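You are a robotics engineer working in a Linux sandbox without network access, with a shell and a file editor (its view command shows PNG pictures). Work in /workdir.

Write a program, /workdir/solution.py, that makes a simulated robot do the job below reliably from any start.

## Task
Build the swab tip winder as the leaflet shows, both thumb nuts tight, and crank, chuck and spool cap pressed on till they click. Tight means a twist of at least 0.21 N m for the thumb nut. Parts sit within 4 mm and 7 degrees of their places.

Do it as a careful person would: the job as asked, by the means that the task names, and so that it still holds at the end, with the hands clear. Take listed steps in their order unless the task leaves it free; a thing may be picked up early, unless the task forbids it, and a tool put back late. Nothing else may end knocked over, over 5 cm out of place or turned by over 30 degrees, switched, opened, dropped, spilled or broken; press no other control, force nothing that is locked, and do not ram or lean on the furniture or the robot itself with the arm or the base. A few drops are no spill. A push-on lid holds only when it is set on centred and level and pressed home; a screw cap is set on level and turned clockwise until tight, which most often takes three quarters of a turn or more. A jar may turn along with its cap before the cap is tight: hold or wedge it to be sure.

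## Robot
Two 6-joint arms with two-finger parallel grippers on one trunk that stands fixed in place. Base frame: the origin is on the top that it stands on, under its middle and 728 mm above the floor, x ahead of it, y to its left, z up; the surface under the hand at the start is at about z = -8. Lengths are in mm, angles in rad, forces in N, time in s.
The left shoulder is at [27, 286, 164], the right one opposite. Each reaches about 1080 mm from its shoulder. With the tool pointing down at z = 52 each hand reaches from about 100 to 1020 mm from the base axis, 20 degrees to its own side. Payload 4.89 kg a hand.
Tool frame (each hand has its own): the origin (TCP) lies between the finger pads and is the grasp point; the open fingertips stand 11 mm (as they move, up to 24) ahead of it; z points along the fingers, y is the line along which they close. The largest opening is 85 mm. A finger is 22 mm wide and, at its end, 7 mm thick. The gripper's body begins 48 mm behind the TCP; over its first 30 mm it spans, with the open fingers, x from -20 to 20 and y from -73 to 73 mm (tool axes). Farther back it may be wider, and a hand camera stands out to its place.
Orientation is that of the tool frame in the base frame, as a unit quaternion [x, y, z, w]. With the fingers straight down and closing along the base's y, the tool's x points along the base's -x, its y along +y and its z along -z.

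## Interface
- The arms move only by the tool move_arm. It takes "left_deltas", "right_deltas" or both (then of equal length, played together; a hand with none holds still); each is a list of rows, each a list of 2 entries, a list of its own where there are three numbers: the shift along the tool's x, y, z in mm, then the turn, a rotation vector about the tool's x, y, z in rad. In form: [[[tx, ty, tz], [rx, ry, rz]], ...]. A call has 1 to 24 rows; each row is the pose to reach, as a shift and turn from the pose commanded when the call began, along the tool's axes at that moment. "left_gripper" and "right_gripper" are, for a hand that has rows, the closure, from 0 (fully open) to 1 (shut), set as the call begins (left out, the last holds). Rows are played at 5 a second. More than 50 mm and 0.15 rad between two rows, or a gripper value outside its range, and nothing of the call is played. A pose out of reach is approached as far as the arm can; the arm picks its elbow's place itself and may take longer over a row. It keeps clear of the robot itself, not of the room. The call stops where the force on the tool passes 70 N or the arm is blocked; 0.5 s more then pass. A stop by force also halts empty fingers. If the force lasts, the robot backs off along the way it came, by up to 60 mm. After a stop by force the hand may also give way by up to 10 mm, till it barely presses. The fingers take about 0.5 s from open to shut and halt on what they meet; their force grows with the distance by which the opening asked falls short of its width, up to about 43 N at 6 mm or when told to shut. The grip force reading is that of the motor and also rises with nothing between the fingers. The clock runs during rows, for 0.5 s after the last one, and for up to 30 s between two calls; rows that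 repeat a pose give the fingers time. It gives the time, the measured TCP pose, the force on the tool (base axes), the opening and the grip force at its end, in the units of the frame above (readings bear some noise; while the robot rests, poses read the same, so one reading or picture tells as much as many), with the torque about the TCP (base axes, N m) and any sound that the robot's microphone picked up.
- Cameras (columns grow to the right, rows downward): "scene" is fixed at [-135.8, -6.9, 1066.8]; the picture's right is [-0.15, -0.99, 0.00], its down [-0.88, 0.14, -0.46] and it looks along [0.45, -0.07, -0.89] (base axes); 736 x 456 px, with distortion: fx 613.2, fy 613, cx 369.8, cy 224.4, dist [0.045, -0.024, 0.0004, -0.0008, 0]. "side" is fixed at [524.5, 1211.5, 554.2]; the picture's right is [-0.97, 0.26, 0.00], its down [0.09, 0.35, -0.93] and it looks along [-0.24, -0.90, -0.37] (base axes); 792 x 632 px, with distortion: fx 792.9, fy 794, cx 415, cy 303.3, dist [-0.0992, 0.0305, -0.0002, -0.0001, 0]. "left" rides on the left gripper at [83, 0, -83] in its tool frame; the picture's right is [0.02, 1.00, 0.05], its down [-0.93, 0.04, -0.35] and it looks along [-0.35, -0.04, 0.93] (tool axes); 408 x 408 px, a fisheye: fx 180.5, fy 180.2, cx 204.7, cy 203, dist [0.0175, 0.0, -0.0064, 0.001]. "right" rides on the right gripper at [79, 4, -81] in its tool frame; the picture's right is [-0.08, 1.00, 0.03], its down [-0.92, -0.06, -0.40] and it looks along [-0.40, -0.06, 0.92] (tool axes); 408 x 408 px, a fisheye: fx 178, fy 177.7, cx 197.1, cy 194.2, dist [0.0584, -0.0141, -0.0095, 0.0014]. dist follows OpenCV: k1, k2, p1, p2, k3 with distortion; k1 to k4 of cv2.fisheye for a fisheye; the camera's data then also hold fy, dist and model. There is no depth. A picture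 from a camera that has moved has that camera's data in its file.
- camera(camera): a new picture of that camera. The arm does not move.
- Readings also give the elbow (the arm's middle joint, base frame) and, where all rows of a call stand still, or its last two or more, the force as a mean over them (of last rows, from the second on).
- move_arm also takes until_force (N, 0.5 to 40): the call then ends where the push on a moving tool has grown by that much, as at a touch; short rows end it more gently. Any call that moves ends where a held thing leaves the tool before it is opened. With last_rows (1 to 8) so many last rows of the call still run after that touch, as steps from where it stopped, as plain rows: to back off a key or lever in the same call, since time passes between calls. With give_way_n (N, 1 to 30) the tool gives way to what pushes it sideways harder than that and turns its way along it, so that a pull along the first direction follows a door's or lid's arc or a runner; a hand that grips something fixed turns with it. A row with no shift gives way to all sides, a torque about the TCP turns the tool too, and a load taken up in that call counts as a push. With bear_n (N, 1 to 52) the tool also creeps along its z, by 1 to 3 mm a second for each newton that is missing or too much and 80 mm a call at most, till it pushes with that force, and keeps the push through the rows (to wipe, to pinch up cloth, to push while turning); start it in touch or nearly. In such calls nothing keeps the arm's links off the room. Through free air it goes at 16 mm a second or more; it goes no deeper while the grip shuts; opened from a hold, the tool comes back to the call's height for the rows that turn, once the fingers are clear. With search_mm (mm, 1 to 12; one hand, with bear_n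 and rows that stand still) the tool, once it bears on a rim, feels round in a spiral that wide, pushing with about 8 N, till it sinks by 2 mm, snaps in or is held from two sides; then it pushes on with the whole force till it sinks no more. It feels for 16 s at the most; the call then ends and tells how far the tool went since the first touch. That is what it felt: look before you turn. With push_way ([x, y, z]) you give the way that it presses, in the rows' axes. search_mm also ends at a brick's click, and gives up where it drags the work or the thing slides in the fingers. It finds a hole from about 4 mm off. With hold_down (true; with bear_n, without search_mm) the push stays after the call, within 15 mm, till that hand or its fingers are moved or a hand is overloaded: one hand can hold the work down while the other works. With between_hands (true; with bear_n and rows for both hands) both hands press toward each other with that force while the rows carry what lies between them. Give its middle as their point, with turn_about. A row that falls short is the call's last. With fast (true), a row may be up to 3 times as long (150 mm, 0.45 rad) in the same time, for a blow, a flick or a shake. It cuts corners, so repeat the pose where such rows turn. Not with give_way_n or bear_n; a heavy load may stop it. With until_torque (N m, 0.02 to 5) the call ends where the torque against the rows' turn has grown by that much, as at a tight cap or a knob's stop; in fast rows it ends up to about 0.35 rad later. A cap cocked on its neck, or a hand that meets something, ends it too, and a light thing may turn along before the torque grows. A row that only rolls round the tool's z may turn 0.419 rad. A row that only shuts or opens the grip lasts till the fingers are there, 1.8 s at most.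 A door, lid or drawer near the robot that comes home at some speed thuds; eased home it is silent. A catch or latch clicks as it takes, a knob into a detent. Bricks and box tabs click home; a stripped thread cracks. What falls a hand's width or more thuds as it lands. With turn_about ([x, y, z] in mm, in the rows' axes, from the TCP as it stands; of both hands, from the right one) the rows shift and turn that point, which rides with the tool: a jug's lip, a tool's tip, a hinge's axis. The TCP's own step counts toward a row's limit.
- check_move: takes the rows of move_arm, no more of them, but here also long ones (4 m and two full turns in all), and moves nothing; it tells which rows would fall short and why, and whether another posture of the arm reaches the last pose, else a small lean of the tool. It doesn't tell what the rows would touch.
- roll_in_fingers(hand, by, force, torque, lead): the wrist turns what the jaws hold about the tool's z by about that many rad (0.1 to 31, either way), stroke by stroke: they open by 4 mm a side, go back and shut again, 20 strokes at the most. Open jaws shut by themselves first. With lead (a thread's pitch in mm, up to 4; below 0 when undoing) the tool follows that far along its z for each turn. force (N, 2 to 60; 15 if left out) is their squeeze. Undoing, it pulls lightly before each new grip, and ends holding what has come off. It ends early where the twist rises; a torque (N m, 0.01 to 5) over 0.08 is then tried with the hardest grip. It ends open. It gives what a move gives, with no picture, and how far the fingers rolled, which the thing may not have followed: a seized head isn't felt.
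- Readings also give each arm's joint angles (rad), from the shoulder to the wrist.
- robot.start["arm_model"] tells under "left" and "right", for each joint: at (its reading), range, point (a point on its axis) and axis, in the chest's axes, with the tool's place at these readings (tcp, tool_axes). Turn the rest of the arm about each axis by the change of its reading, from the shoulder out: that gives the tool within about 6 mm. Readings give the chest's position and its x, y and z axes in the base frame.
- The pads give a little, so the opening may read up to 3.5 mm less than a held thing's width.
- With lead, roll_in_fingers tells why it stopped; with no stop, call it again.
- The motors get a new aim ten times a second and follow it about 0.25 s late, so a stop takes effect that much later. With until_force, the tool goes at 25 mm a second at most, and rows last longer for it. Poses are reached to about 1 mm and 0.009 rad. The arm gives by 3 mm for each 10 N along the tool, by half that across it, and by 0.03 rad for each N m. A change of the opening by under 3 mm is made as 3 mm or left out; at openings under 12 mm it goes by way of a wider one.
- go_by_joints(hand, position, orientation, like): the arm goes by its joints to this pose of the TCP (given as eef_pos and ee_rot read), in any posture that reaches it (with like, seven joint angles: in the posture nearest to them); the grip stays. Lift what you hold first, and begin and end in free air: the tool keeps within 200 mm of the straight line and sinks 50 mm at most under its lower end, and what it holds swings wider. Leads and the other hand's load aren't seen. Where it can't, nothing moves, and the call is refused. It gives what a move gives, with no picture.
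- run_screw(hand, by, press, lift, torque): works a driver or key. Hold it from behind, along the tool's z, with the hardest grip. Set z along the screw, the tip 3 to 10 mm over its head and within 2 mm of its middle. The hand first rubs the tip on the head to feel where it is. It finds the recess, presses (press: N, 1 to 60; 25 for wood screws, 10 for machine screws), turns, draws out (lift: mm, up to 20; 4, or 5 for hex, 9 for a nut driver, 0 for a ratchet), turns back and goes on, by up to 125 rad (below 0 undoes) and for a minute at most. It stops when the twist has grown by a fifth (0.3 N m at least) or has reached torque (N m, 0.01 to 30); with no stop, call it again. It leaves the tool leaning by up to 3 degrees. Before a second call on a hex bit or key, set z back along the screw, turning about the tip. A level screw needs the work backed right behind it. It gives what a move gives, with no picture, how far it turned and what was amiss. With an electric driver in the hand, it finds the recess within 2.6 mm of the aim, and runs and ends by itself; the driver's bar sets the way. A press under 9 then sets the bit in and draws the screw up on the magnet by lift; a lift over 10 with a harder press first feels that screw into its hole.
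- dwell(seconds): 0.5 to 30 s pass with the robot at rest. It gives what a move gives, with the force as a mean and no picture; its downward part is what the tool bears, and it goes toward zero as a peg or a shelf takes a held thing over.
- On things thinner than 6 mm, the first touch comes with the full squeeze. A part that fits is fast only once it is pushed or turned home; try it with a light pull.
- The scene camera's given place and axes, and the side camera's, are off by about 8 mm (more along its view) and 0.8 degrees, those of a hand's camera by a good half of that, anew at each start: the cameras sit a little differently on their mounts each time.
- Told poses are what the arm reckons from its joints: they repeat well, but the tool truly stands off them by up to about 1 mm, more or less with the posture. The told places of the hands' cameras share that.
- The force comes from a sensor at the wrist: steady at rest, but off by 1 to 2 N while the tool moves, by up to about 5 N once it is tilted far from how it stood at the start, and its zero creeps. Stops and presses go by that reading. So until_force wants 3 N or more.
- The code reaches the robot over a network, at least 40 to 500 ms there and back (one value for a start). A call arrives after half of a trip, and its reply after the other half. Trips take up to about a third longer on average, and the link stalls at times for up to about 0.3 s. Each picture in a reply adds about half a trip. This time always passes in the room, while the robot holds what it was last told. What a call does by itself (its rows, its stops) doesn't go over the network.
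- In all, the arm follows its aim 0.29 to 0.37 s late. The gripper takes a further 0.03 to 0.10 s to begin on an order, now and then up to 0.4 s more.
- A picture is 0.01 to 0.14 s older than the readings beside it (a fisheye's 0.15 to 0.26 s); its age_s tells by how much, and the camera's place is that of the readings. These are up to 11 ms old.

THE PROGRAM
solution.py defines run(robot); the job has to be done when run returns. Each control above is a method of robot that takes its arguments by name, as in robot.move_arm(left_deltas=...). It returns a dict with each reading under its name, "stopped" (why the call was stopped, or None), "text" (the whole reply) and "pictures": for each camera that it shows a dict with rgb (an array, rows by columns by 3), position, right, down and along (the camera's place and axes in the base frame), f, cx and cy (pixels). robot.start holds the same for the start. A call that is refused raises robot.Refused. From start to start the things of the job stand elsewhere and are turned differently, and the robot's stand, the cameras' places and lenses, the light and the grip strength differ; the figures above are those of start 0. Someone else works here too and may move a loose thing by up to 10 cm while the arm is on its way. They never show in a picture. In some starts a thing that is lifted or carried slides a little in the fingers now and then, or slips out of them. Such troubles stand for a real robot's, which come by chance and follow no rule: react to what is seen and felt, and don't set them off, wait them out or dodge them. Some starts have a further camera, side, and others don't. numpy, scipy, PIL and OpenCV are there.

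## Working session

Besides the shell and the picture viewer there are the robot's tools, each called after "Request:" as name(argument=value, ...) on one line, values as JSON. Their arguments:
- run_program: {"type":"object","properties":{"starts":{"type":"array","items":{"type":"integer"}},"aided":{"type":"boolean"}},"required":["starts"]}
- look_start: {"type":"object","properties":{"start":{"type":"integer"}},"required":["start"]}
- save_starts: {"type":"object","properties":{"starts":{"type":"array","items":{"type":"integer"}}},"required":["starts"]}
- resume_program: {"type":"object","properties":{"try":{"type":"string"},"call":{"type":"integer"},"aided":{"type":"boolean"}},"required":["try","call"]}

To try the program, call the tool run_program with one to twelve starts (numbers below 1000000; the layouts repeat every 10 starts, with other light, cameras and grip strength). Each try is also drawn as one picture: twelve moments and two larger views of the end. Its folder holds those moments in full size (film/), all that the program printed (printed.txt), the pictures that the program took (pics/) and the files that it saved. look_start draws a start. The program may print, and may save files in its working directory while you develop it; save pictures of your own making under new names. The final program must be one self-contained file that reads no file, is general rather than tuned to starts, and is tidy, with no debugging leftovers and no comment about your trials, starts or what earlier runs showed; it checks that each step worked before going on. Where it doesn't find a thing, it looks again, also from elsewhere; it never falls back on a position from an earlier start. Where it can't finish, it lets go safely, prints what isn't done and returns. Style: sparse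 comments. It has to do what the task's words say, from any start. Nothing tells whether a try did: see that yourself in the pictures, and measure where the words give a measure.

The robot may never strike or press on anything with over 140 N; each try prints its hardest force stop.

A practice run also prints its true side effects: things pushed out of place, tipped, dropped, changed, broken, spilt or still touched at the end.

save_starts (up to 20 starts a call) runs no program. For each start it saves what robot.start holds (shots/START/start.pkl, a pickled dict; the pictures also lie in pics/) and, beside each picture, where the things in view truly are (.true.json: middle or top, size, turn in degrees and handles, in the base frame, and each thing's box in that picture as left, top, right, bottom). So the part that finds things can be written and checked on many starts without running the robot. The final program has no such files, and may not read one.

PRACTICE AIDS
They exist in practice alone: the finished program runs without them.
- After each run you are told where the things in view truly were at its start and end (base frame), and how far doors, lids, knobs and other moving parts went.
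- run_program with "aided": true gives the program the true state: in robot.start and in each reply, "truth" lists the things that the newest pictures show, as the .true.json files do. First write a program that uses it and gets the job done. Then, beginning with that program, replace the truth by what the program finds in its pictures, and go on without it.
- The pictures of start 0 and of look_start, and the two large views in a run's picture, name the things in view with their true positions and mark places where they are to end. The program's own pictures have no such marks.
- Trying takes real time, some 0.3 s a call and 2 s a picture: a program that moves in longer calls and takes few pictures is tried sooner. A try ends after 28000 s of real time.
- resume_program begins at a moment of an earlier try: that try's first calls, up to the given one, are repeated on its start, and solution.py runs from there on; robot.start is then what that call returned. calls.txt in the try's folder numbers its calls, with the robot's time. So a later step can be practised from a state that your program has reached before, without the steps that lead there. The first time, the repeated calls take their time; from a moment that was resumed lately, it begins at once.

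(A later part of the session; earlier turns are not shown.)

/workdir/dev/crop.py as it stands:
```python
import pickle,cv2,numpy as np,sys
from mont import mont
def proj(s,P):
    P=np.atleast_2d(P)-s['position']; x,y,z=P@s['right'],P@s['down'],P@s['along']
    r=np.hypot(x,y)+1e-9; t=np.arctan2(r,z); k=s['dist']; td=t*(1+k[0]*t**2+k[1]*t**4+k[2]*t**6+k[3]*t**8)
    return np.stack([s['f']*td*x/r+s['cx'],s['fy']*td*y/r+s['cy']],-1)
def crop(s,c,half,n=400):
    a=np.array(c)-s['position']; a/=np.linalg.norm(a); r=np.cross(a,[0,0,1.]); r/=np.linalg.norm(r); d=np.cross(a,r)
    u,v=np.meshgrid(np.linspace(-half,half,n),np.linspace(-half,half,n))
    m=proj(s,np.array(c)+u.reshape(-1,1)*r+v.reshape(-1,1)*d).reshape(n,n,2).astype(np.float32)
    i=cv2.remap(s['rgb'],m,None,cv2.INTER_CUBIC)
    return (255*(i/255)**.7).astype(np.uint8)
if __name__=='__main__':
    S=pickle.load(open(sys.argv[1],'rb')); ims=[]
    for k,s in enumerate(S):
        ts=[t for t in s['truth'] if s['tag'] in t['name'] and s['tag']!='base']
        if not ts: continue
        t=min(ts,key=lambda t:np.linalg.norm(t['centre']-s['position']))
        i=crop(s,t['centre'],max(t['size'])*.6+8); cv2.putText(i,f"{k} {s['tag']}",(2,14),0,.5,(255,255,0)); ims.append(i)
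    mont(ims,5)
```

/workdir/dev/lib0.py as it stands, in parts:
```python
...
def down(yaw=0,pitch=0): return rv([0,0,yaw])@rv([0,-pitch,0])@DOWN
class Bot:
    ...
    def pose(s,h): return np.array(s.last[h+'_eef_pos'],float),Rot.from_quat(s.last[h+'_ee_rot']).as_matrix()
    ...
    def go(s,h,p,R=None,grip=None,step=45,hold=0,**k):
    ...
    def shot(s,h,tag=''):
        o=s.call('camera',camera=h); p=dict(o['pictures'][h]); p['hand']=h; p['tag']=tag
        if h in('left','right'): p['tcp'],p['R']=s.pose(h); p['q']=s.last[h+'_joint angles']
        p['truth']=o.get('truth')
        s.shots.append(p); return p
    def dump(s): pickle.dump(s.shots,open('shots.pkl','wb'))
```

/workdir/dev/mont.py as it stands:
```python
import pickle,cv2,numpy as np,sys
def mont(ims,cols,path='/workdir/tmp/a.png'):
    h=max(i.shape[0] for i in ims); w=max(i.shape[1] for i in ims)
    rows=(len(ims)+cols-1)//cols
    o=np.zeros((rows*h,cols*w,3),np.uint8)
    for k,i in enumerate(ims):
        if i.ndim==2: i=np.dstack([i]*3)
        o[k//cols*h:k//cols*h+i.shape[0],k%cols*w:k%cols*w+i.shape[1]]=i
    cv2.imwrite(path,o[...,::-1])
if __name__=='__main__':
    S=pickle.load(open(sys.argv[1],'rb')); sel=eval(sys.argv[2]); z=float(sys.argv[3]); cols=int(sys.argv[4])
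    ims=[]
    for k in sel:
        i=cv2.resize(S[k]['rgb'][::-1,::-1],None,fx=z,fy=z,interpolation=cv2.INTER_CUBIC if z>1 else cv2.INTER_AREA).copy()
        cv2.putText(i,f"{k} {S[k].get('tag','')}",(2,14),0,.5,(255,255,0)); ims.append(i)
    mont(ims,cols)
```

View /workdir/tmp/b.png

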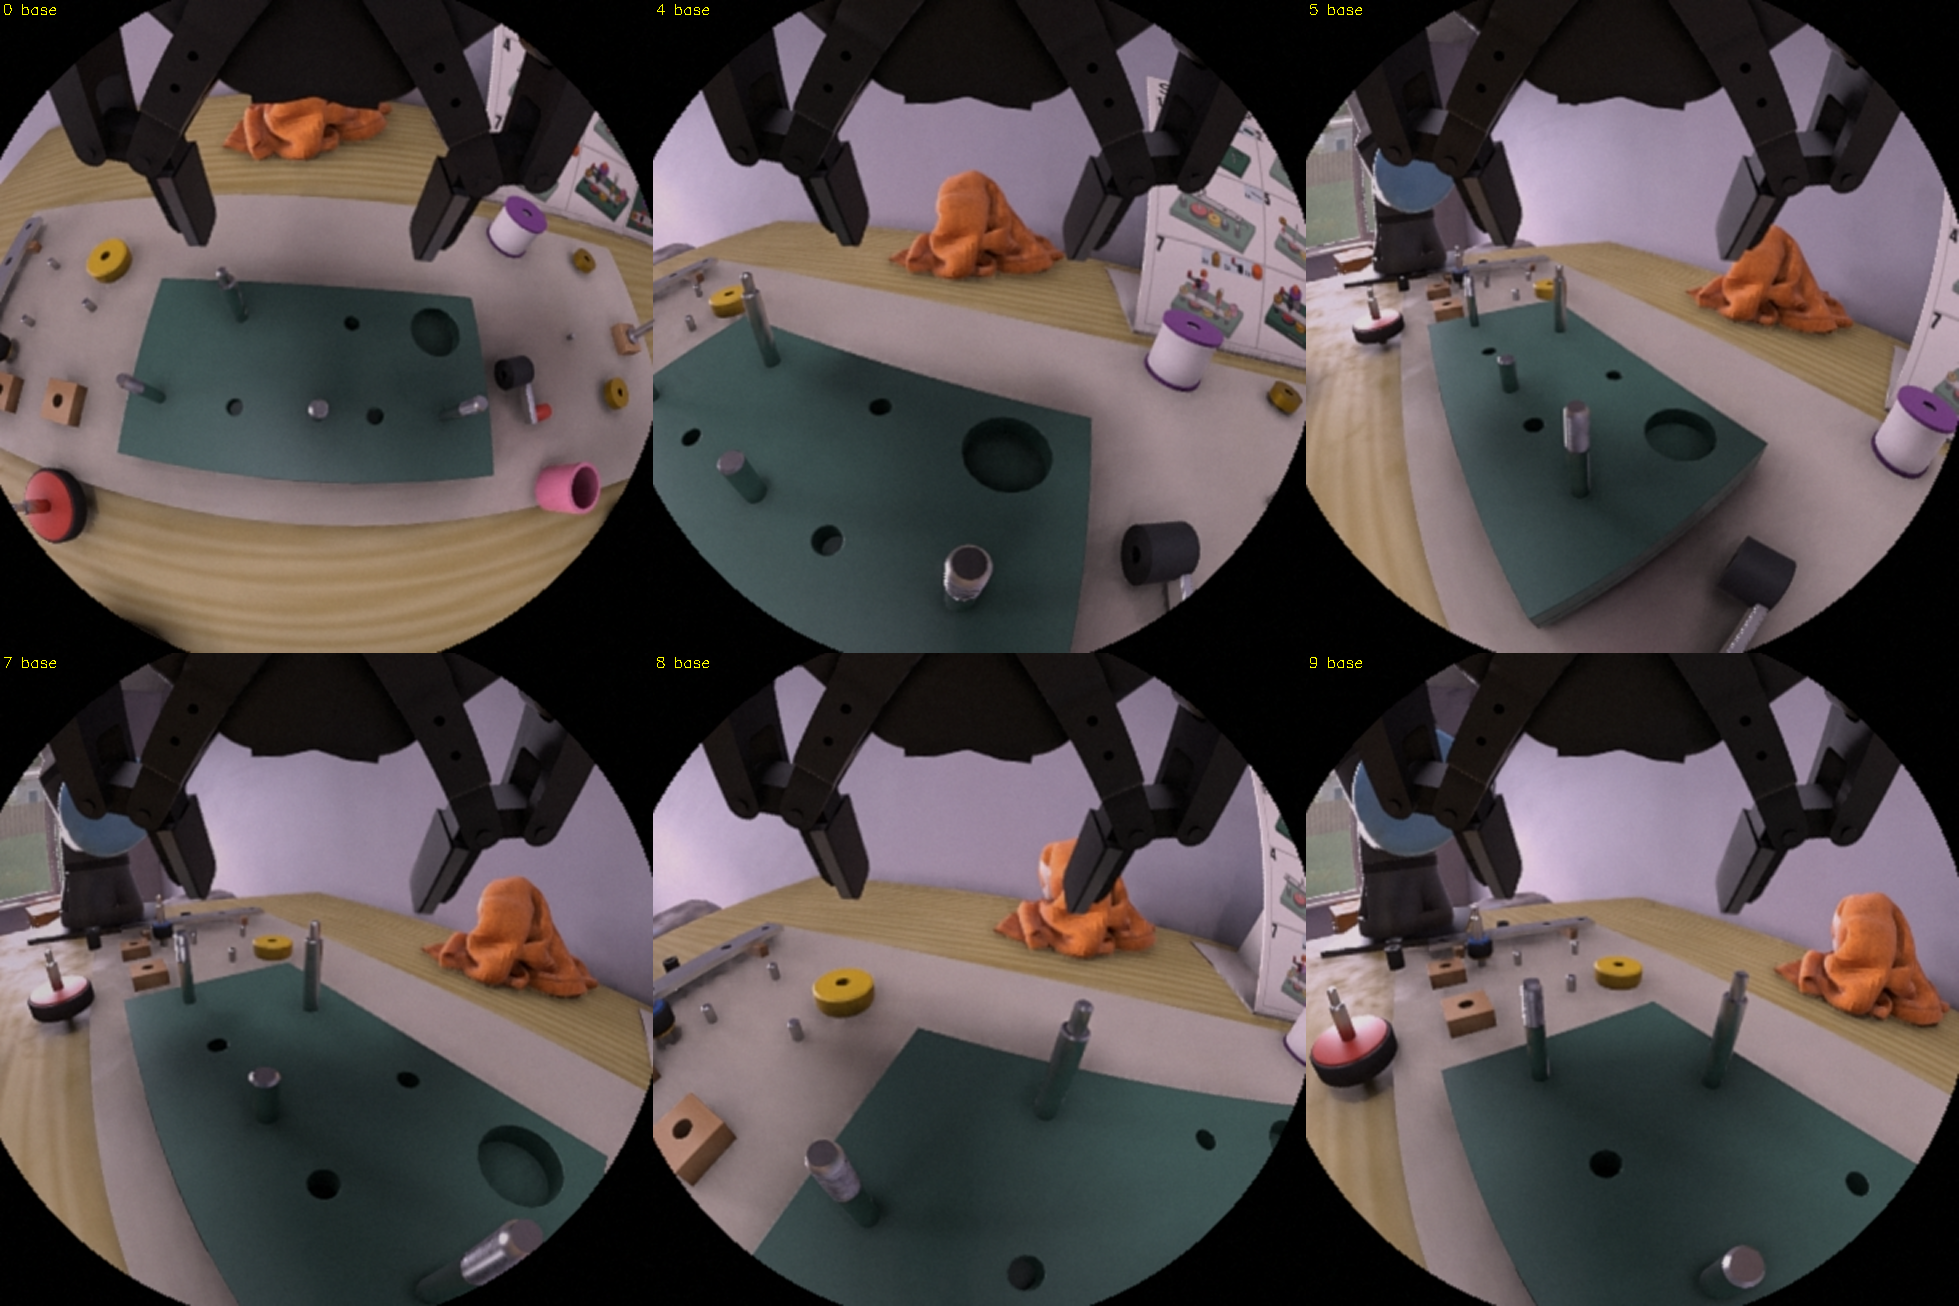

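View /workdir/tmp/a.png

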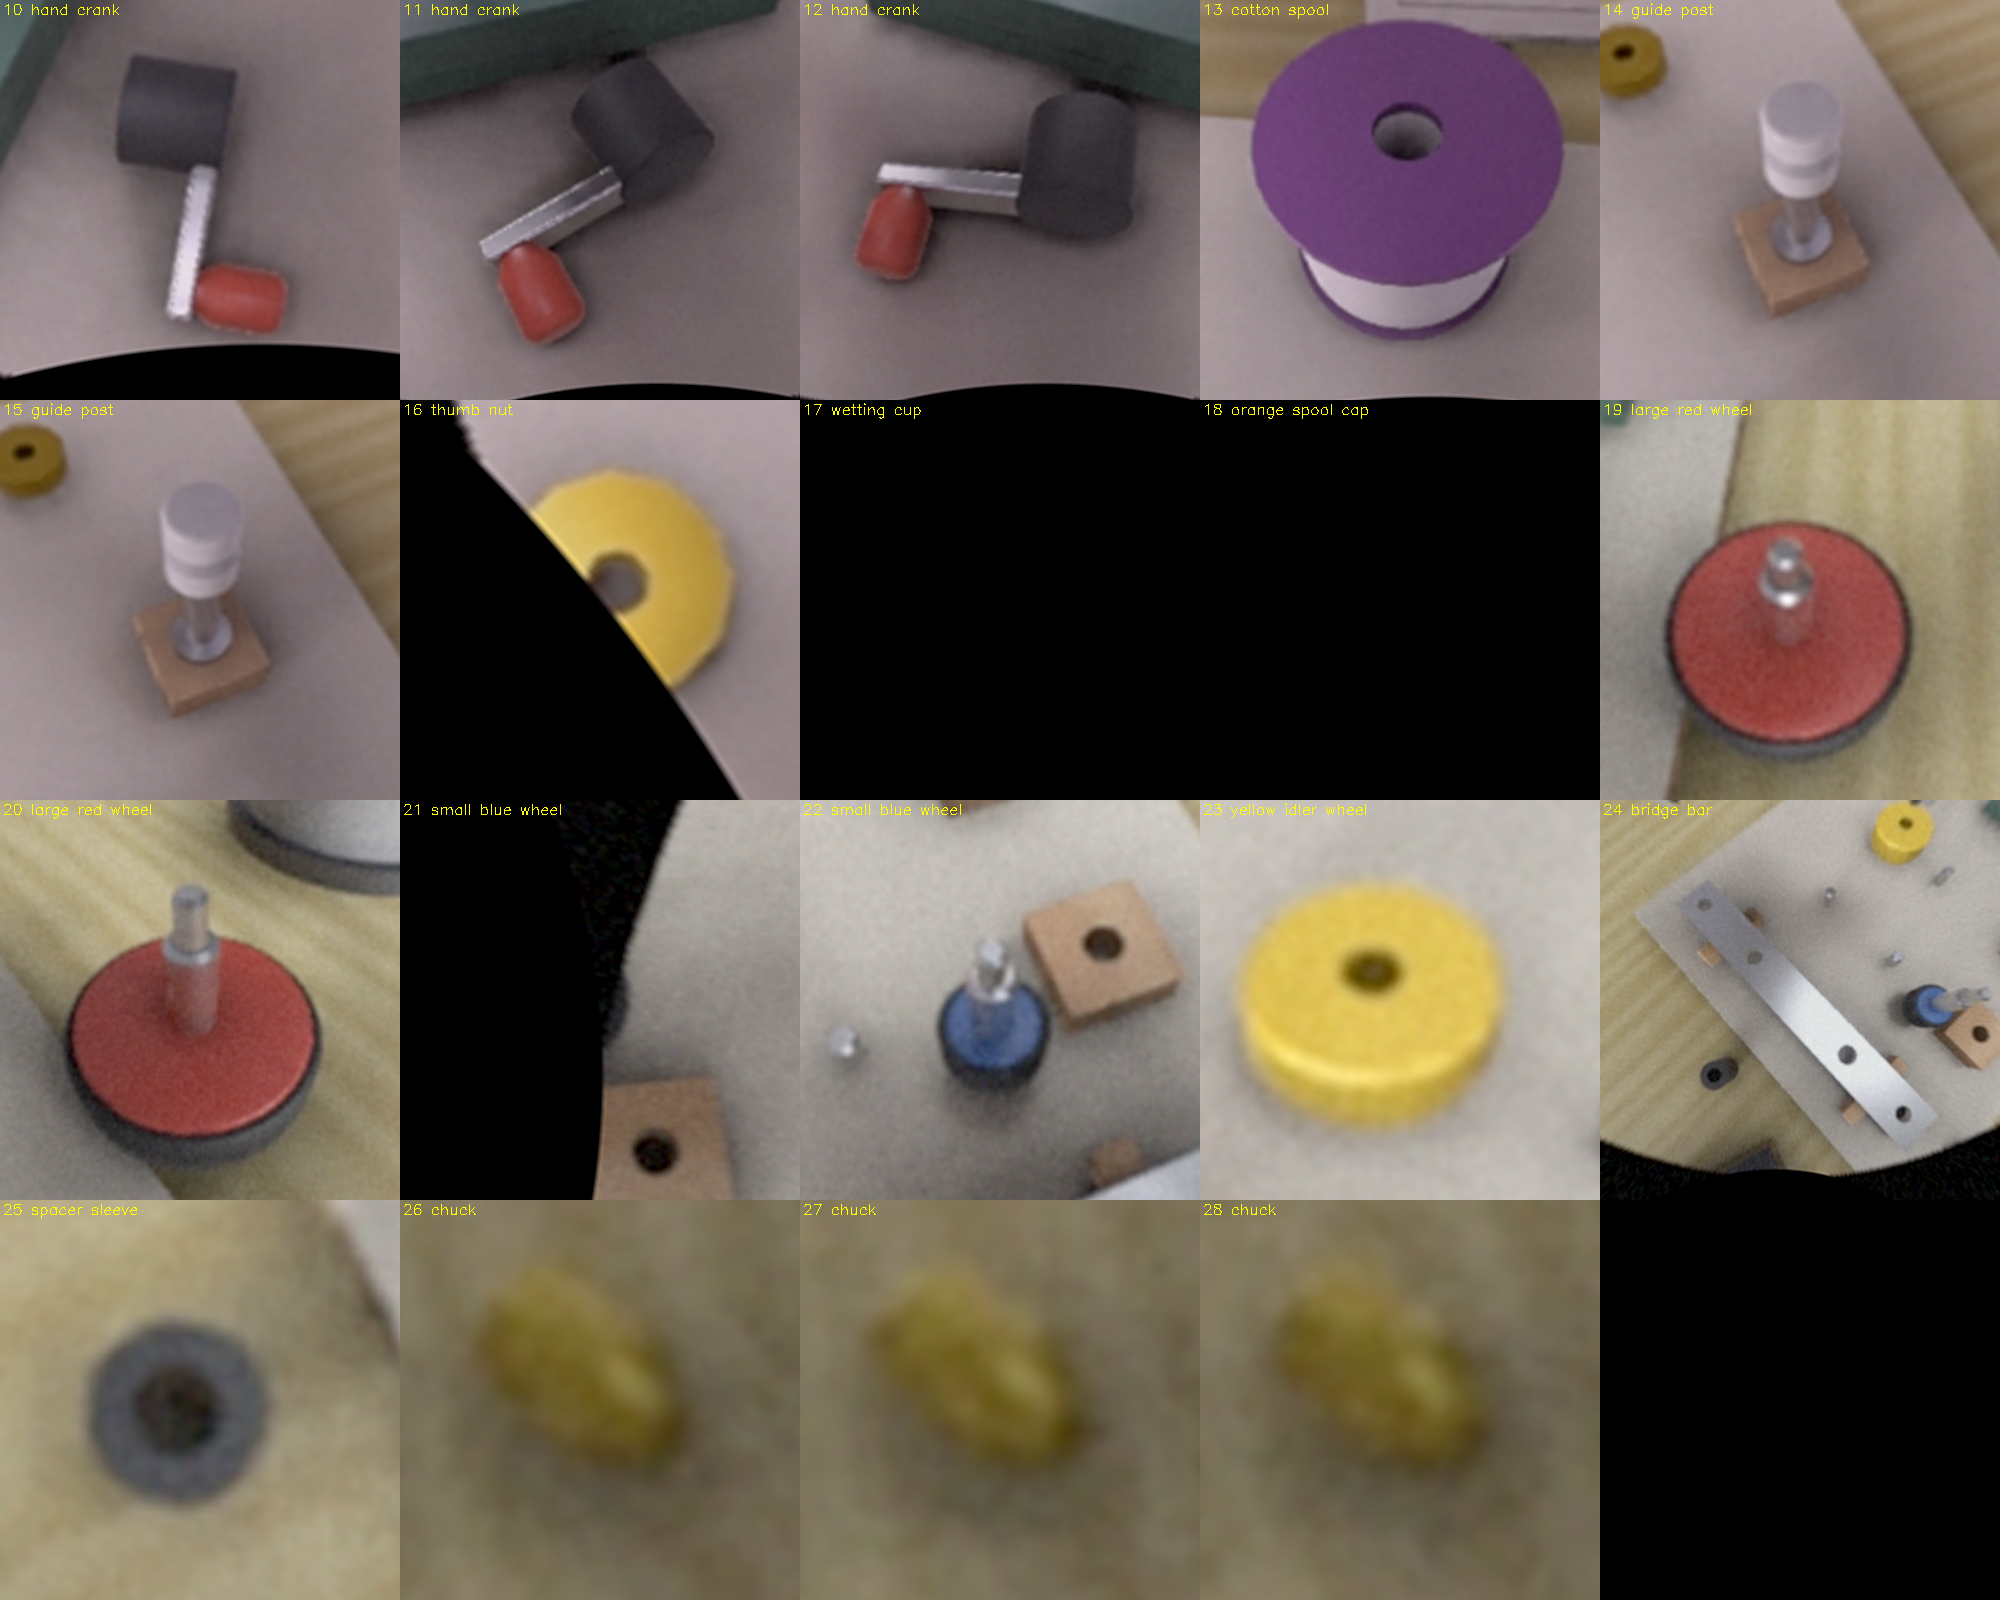

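```bash
cd /workdir; cat > dev/e3.py <<'E'
def run(robot):
    b=Bot(robot)
    def chk(h,p,R):
        p0,R0=b.pose(h); d=R0.T@(np.array(p,float)-p0); w=Rot.from_matrix(R0.T@R).as_rotvec()
        t=time.time()
        o=robot.check_move(**{h+'_deltas':[[d.tolist(),w.tolist()]]})
        print(h,p,{k:v for k,v in o.items() if k not in('truth',)},round(time.time()-t,2))
    b.go('right',[350,-200,250],down(0))
    b.go('left',[350,100,380],down(-1.57,1.0),hold=2); b.shot('left')
    b.go('right',[350,-200,250],down(-1.57),hold=2); b.shot('left')
    b.go('right',[350,-200,250],down(1.57),hold=2,grip=.8); b.shot('left')
    b.go('left',[350,60,330],down(-1.57,1.0),hold=2); b.shot('left')
    b.go('right',[350,-200,250],down(0),hold=2); b.shot('left')
    b.go('left',[300,200,330],down(-2.3,.9),hold=2); b.shot('left')
    b.shot('side'); b.shot('scene')
    b.go('left',[400,300,330],down(0))
    for p in ([229,-240,30],[200,-240,30],[209,-339,30],[273,-399,30],[320,-420,30],[100,-100,30],[60,-60,30],[75,60,30],[1,127,30],[130,220,30],[144,310,30],[265,440,30]):
        chk('right',p,down(0.8))
    b.go('right',[229,-240,60],down(0)); print(b.last['text'])
    b.go('right',[160,-240,60],down(0)); print(b.last['text'])
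    b.dump()
E
cat dev/lib0.py dev/e3.py > solution.py
```

```text
(no output)
```

Request:
run_program(starts=[0], aided=true)

```text
start 0: the program ran to its end; ended at 32 s after 30 calls; force stops 0; side effects: none; picture: runs/005_start0/film.png
truly, at the start (base frame, mm): large red wheel middle [342.0, 198.0, 32.0], turned -13.0 degrees; yellow idler wheel middle [349.0, 20.0, 11.0], turned -39.0 degrees; small blue wheel middle [144.0, 310.0, 21.0], turned 9.0 degrees; spacer sleeve middle [424.0, 248.0, 14.0], turned 37.0 degrees; spacer sleeve middle [265.0, 440.0, 2.0], turned -149.0 degrees; bridge bar middle [328.0, 369.0, 17.0], turned 165.0 degrees; cotton spool middle [347.0, -175.0, 23.0], turned -160.0 degrees; guide post middle [255.0, -272.0, 41.0], turned 11.0 degrees; wetting cup middle [147.0, -168.0, 20.0], turned -99.0 degrees; thumb nut middle [216.0, -167.0, 10.0], turned 61.0 degrees; thumb nut middle [390.0, -82.0, 10.0], turned -112.0 degrees; hand crank middle [319.0, -334.0, 9.0], turned -125.0 degrees; brass chuck middle [132.0, -241.0, 12.0], turned -6.0 degrees; orange spool cap middle [140.0, -115.0, 10.0], turned 69.0 degrees; tip winder leaflet middle [492.0, -374.0, 124.0], turned -96.0 degrees; small orange t-shirt middle [592.0, 37.0, 23.0], its own corners (two of the hem, then the upper outer ends) [[513.0, 39.0, -7.0], [586.0, 41.0, -7.0], [630.0, -67.0, -7.0], [546.0, 118.0, -7.0]], the middle of its top edge [673.0, 4.0, -3.0], 21% lying open
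truly, at the end (base frame, mm): large red wheel middle [342.0, 198.0, 32.0], turned -13.0 degrees; yellow idler wheel middle [349.0, 20.0, 11.0], turned -39.0 degrees; small blue wheel middle [144.0, 310.0, 21.0], turned 9.0 degrees; spacer sleeve middle [424.0, 248.0, 14.0], turned 37.0 degrees; spacer sleeve middle [265.0, 440.0, 2.0], turned -149.0 degrees; bridge bar middle [328.0, 369.0, 17.0], turned 165.0 degrees; cotton spool middle [347.0, -175.0, 23.0], turned -160.0 degrees; guide post middle [255.0, -272.0, 41.0], turned 11.0 degrees; wetting cup middle [147.0, -168.0, 20.0], turned -99.0 degrees; thumb nut middle [216.0, -167.0, 10.0], turned 61.0 degrees; thumb nut middle [390.0, -82.0, 10.0], turned -112.0 degrees; hand crank middle [319.0, -334.0, 9.0], turned -125.0 degrees; brass chuck middle [132.0, -241.0, 12.0], turned -6.0 degrees; orange spool cap middle [140.0, -115.0, 10.0], turned 69.0 degrees; winder base middle [247.0, 50.0, 39.0], turned -96.0 degrees; cream assembly board middle [290.0, 40.0, 4.0], turned -96.0 degrees
s the last pose from here)', 'pictures': {}} 0.12
right [144, 310, 30] {'stopped': None, 'text': 'right hand would fall short: row 1 (row 1: the arm would meet the other arm; short by 131.0 mm and 0.192 rad; no clear posture reaches the last pose from here)', 'right hand would fall short': 'row 1 (row 1: the arm would meet the other arm; short by 131.0 mm and 0.192 rad; no clear posture reaches the last pose from here)', 'pictures': {}} 0.13
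right [265, 440, 30] {'stopped': None, 'text': 'right hand would fall short: row 1 (row 1: the arm would meet the other arm; short by 108.0 mm and 0.14 rad; another posture of the arm reaches the last pose)', 'right hand would fall short': 'row 1 (row 1: the arm would meet the other arm; short by 108.0 mm and 0.14 rad; another posture of the arm reaches the last pose)', 'pictures': {}} 0.12
time_s: 30.9
left_eef_pos: [400.4, 299.7, 330.0]
left_ee_rot: [0.001, 1.0, -0.001, 0.003]
left_force: [-0.6, 0.4, 0.0]
left_moment: [-0.09, -0.09, 0.0]
left_grip_width: 85.1
left_gripper_force: 0.0
left_joint angles: [-0.042, -0.38, 0.0, 1.918, 1.543, 1.569, -0.042]
left_elbow: [-97.0, 406.1, 559.2]
right_eef_pos: [228.1, -239.5, 59.9]
right_ee_rot: [-0.001, 1.0, 0.003, 0.001]
right_force: [0.3, 0.3, 0.0]
right_moment: [-0.04, 0.05, 0.01]
right_grip_width: 17.0
right_gripper_force: 0.0
right_joint angles: [0.241, -0.52, 0.0, 2.721, 2.206, 1.566, 0.239]
right_elbow: [-147.1, -463.2, 533.1]
right joints allow a turn about the tool's z of: [2.793, -3.142]
chest position: [0.2, -0.0, 164.0]
chest axes: [[1.0, 0.0, 0.0], [0.0, 1.0, 0.0], [0.0, 0.0, 1.0]]
time_s: 31.8
left_eef_pos: [400.5, 299.8, 329.9]
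left_ee_rot: [0.0, 1.0, -0.001, 0.003]
left_force: [-0.7, 0.2, 0.1]
left_moment: [-0.05, -0.11, 0.0]
left_grip_width: 85.1
left_gripper_force: 0.1
left_joint angles: [-0.042, -0.38, 0.0, 1.918, 1.543, 1.569, -0.042]
left_elbow: [-97.0, 406.1, 559.2]
right_eef_pos: [198.8, -239.5, 59.9]
right_ee_rot: [-0.001, 1.0, 0.0, -0.002]
right_force: [0.1, -0.6, 0.0]
right_moment: [0.09, 0.01, 0.0]
right_grip_width: 17.0
right_gripper_force: 0.1
right_joint angles: [0.286, -0.625, 0.0, 2.749, 2.121, 1.571, 0.284]
right_elbow: [-180.2, -483.1, 508.9]
right hand out of reach, approached as far as the arm can: row 1 (row 1: the arm would meet the robot's body; short by 4.0 mm and 0.0 rad)
right joints allow a turn about the tool's z of: [2.793, 0.0]
chest position: [0.2, -0.0, 164.0]
chest axes: [[1.0, -0.0001, 0.0], [0.0001, 1.0, 0.0], [0.0, 0.0, 1.0]]
```

```bash
cd /workdir; grep "^right \[" runs/005_start0/printed.txt | sed "s/'right hand would fall short': .*//" | cut -c1-260; python3 dev/mont.py runs/005_start0/shots.pkl "[0,1,2,3,4,5]" 1.5 3
```

```text
right [229, -240, 30] {'stopped': None, 'text': 'every row is in reach', 'every row is in reach': '', 'pictures': {}} 0.11
right [200, -240, 30] {'stopped': None, 'text': "right hand would fall short: row 1 (row 1: the arm would meet the robot's body; short by 17.0 mm and 0.052 rad; no clear posture reaches the last pose from here; it does with the tool turned by [-0.262, 0.0, 0.0
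right [209, -339, 30] {'stopped': None, 'text': "right hand would fall short: row 1 (row 1: the arm would meet the robot's body; short by 52.0 mm and 0.14 rad; no clear posture reaches the last pose from here; it does with the tool turned by [-0.262, 0.0, 0.0]
right [273, -399, 30] {'stopped': None, 'text': "right hand would fall short: row 1 (row 1: the arm would meet the robot's body; short by 33.0 mm and 0.087 rad; no clear posture reaches the last pose from here; it does with the tool turned by [-0.175, -0.192, 
right [320, -420, 30] {'stopped': None, 'text': 'every row is in reach', 'every row is in reach': '', 'pictures': {}} 0.1
right [100, -100, 30] {'stopped': None, 'text': 'every row is in reach', 'every row is in reach': '', 'pictures': {}} 0.1
right [60, -60, 30] {'stopped': None, 'text': "right hand would fall short: row 1 (row 1: the arm would meet the robot's body; short by 12.0 mm and 0.017 rad; no clear posture reaches the last pose from here; it does with the tool turned by [0.0, 0.262, 0.0] r
right [75, 60, 30] {'stopped': None, 'text': "right hand would fall short: row 1 (row 1: the arm would meet the robot's body; short by 17.0 mm and 0.035 rad; no clear posture reaches the last pose from here; it does with the tool turned by [-0.262, 0.0, 0.0] r
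right [1, 127, 30] {'stopped': None, 'text': "right hand would fall short: row 1 (row 1: the arm would meet the robot's body; short by 126.0 mm and 0.192 rad; no clear posture reaches the last pose from here; it does with the tool turned by [0.0, 0.262, 0.0] r
right [130, 220, 30] {'stopped': None, 'text': 'right hand would fall short: row 1 (row 1: the arm would meet the other arm; short by 62.0 mm and 0.087 rad; no clear posture reaches the last pose from here)', 
right [144, 310, 30] {'stopped': None, 'text': 'right hand would fall short: row 1 (row 1: the arm would meet the other arm; short by 131.0 mm and 0.192 rad; no clear posture reaches the last pose from here)', 
right [265, 440, 30] {'stopped': None, 'text': 'right hand would fall short: row 1 (row 1: the arm would meet the other arm; short by 108.0 mm and 0.14 rad; another posture of the arm reaches the last pose)', 
```

View /workdir/tmp/a.png

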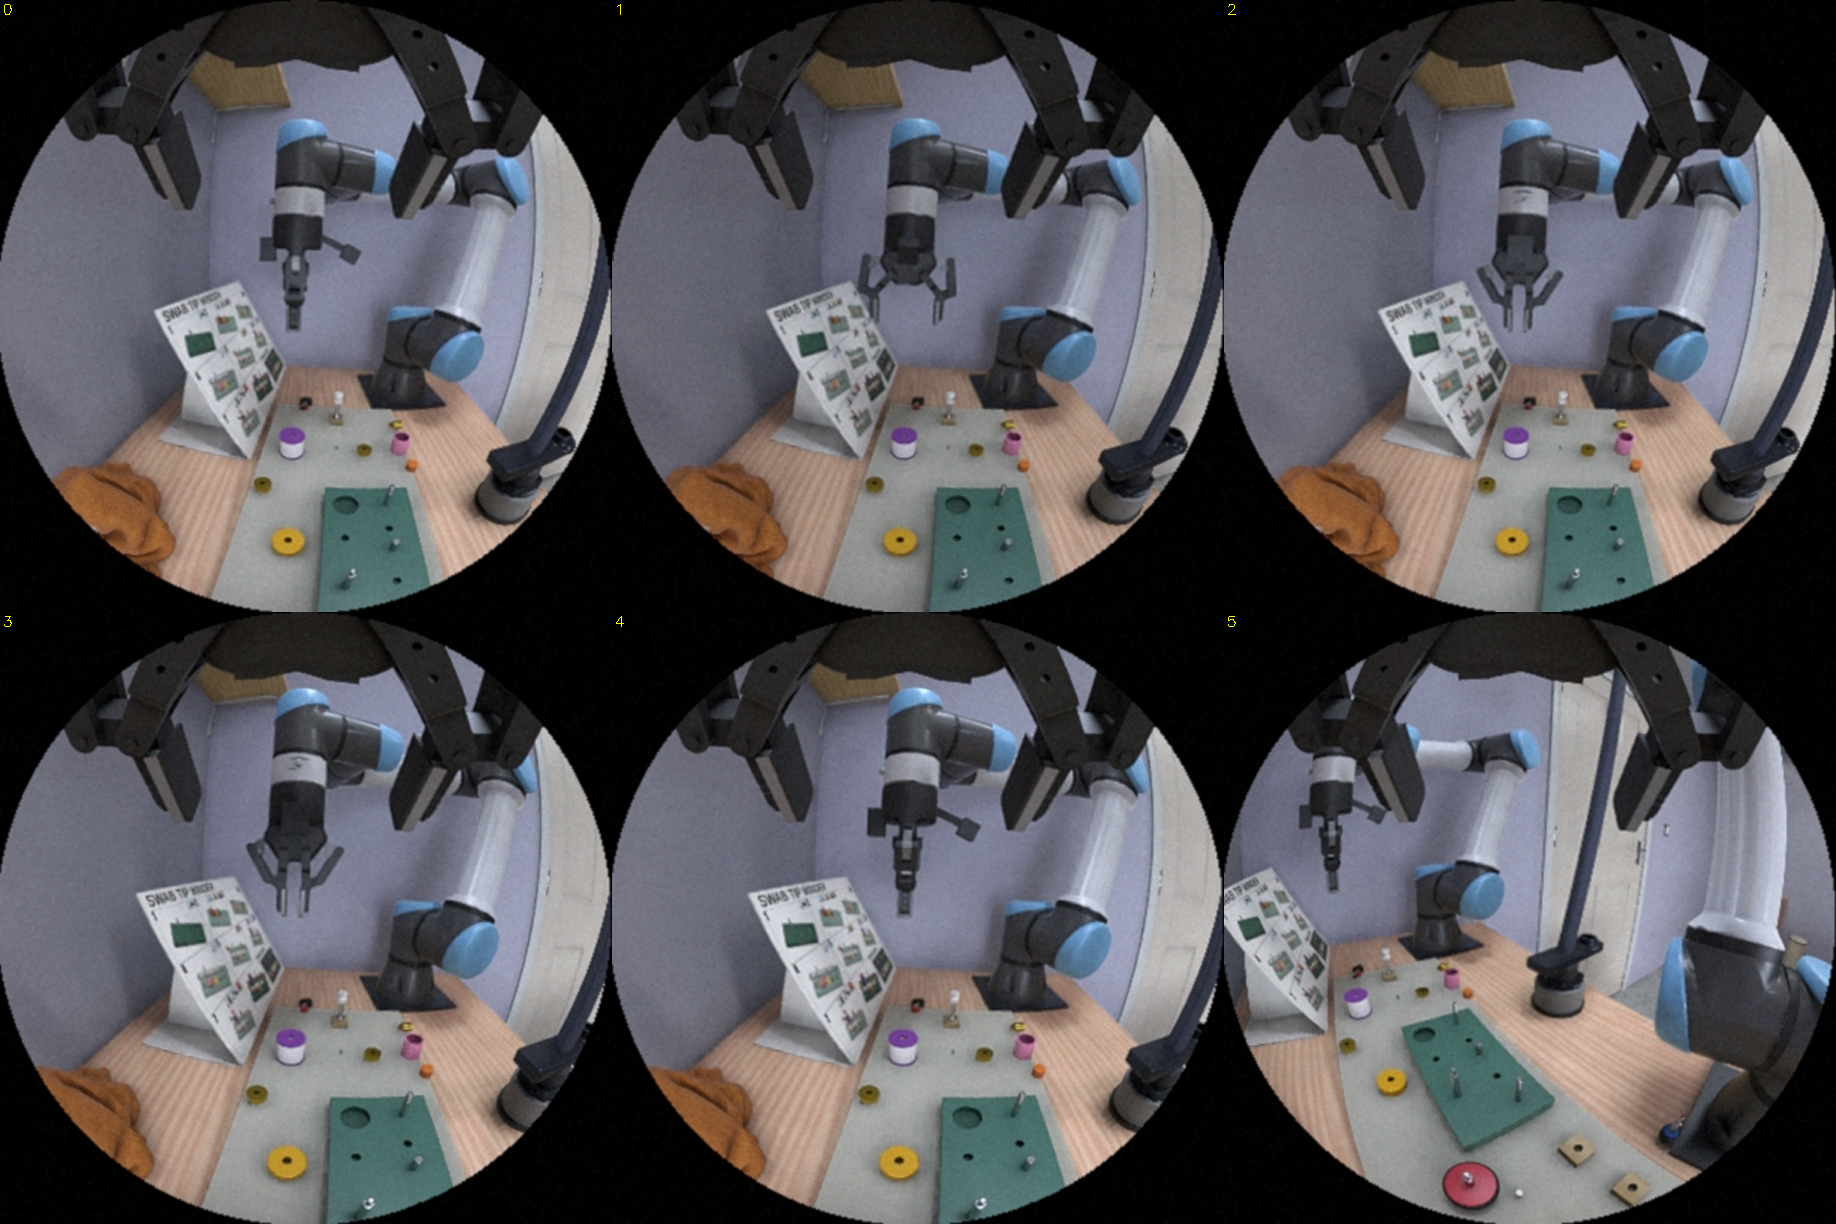

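```bash
cd /workdir/dev; cat > t1.py <<'E'
import pickle,cv2,numpy as np
from crop import proj
from mont import mont
S=pickle.load(open('../runs/004_start2/shots.pkl','rb'))
Y=np.radians(-76); ex=np.array([np.cos(Y),np.sin(Y),0]); ey=np.array([-ex[1],ex[0],0])
u,v=np.meshgrid(np.arange(-125,125,1/3),np.arange(75,-75,-1/3))
ims=[]
for s in S[:4]:
    P=np.array([260,-50,19.])+u.reshape(-1,1)*ex+v.reshape(-1,1)*ey
    i=cv2.remap(s['rgb'],proj(s,P).reshape(*u.shape,2).astype(np.float32),None,cv2.INTER_CUBIC)
    i=(255*(i/255)**.6).astype(np.uint8)
    for k in range(-120,121,20): i[::6,(k+125)*3]=255
    for k in range(-60,61,20): i[(75-k)*3,::6]=255
    ims.append(i)
mont(ims,2)
E
python3 t1.py
```

```text
(no output)
```

View /workdir/tmp/a.png

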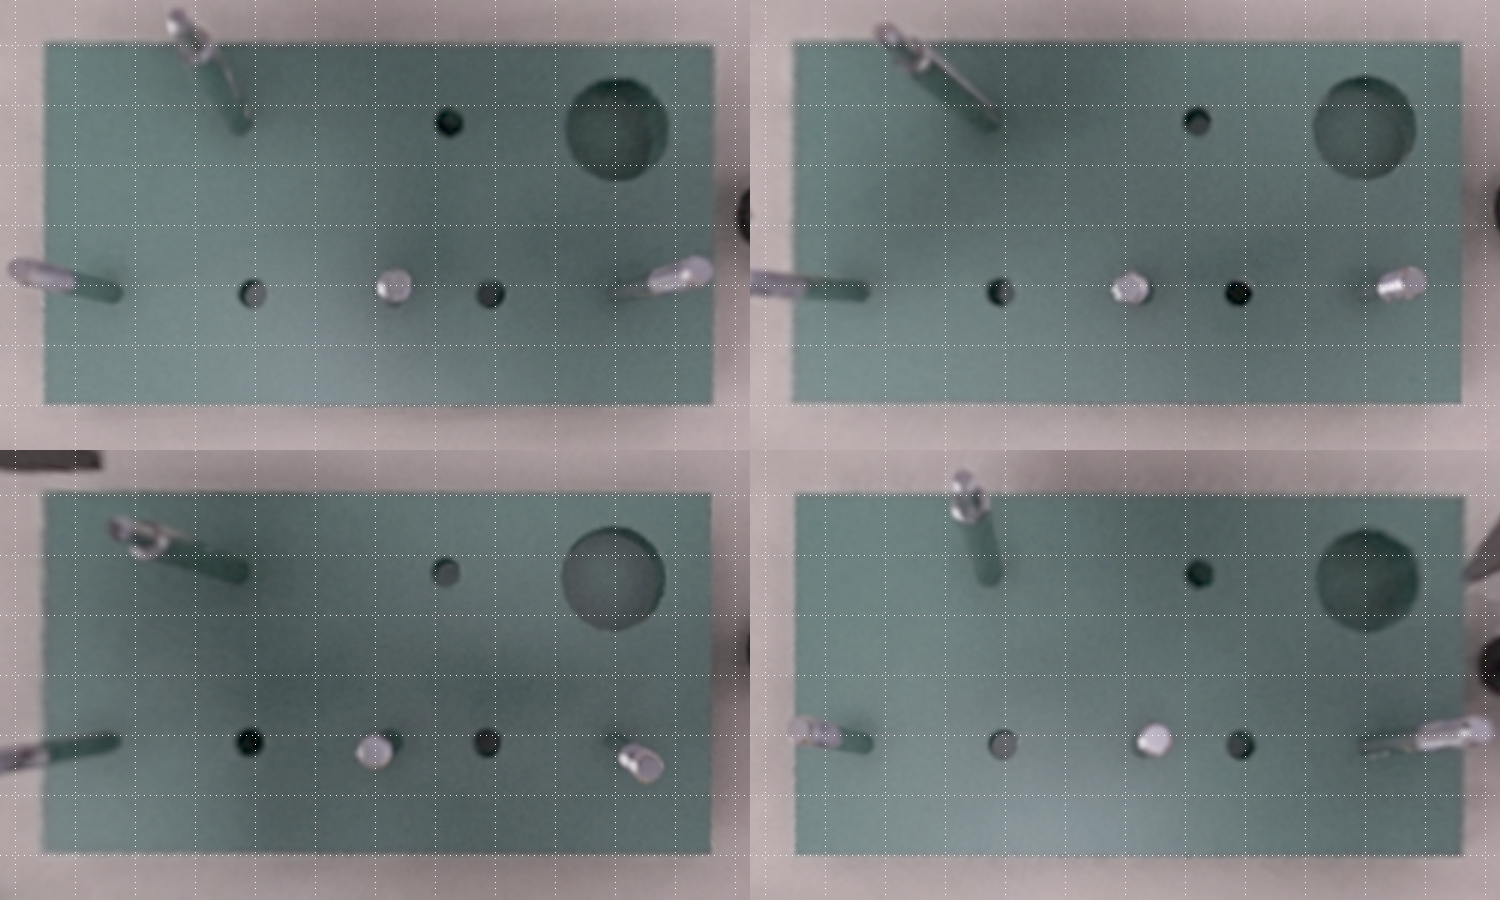

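```bash
cd /workdir/dev; cat > t2.py <<'E'
import pickle,cv2,numpy as np,glob,os
from mont import mont
def proj(s,P):
    P=np.atleast_2d(P)-s['position']; x,y,z=P@s['right'],P@s['down'],P@s['along']; k=s.get('dist',np.zeros(5))
    if s.get('model')=='fisheye':
        r=np.hypot(x,y)+1e-9; t=np.arctan2(r,z); td=t*(1+k[0]*t**2+k[1]*t**4+k[2]*t**6+k[3]*t**8); a,b=td*x/r,td*y/r; bad=t>1.1
    else:
        x,y=x/z,y/z; r2=x*x+y*y; g=1+k[0]*r2+k[1]*r2*r2; a,b=x*g,y*g; bad=(z<0)|(r2>1.2)
    o=np.stack([s['f']*a+s['cx'],s.get('fy',s['f'])*b+s['cy']],-1); o[bad]=-9
    return o
if __name__=='__main__':
    y,x=np.meshgrid(np.arange(800,-850,-2.5),np.arange(900,-350,-2.5))
    ims=[]
    for L in (0,1,2,3,4,5,6,7,8):
        acc=[]
        for st in (L,L+10):
            S=pickle.load(open(f'../shots/{st}/start.pkl','rb'))
            for c,s in S['pictures'].items():
                P=np.stack([x,y,x*0-8],-1).reshape(-1,3)
                i=cv2.remap(s['rgb'],proj(s,P).reshape(*x.shape,2).astype(np.float32),None,cv2.INTER_LINEAR).astype(float)
                acc.append(i)
        acc=np.array(acc); sc=(acc[...,0]+acc[...,1])/2-acc[...,2]; sc[acc.sum(-1)==0]=-999
        i=np.take_along_axis(acc,sc.argmax(0)[None,...,None],0)[0].astype(np.uint8)
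        i[::40,::4]=255; i[::4,::40]=255; i[360,:]=(255,0,0); i[:,320]=(255,0,0)
        cv2.putText(i,str(L),(5,30),0,1,(0,255,0),2)
        ims.append(i)
    mont(ims,3)
E
python3 t2.py
```

```text
(no output)
```

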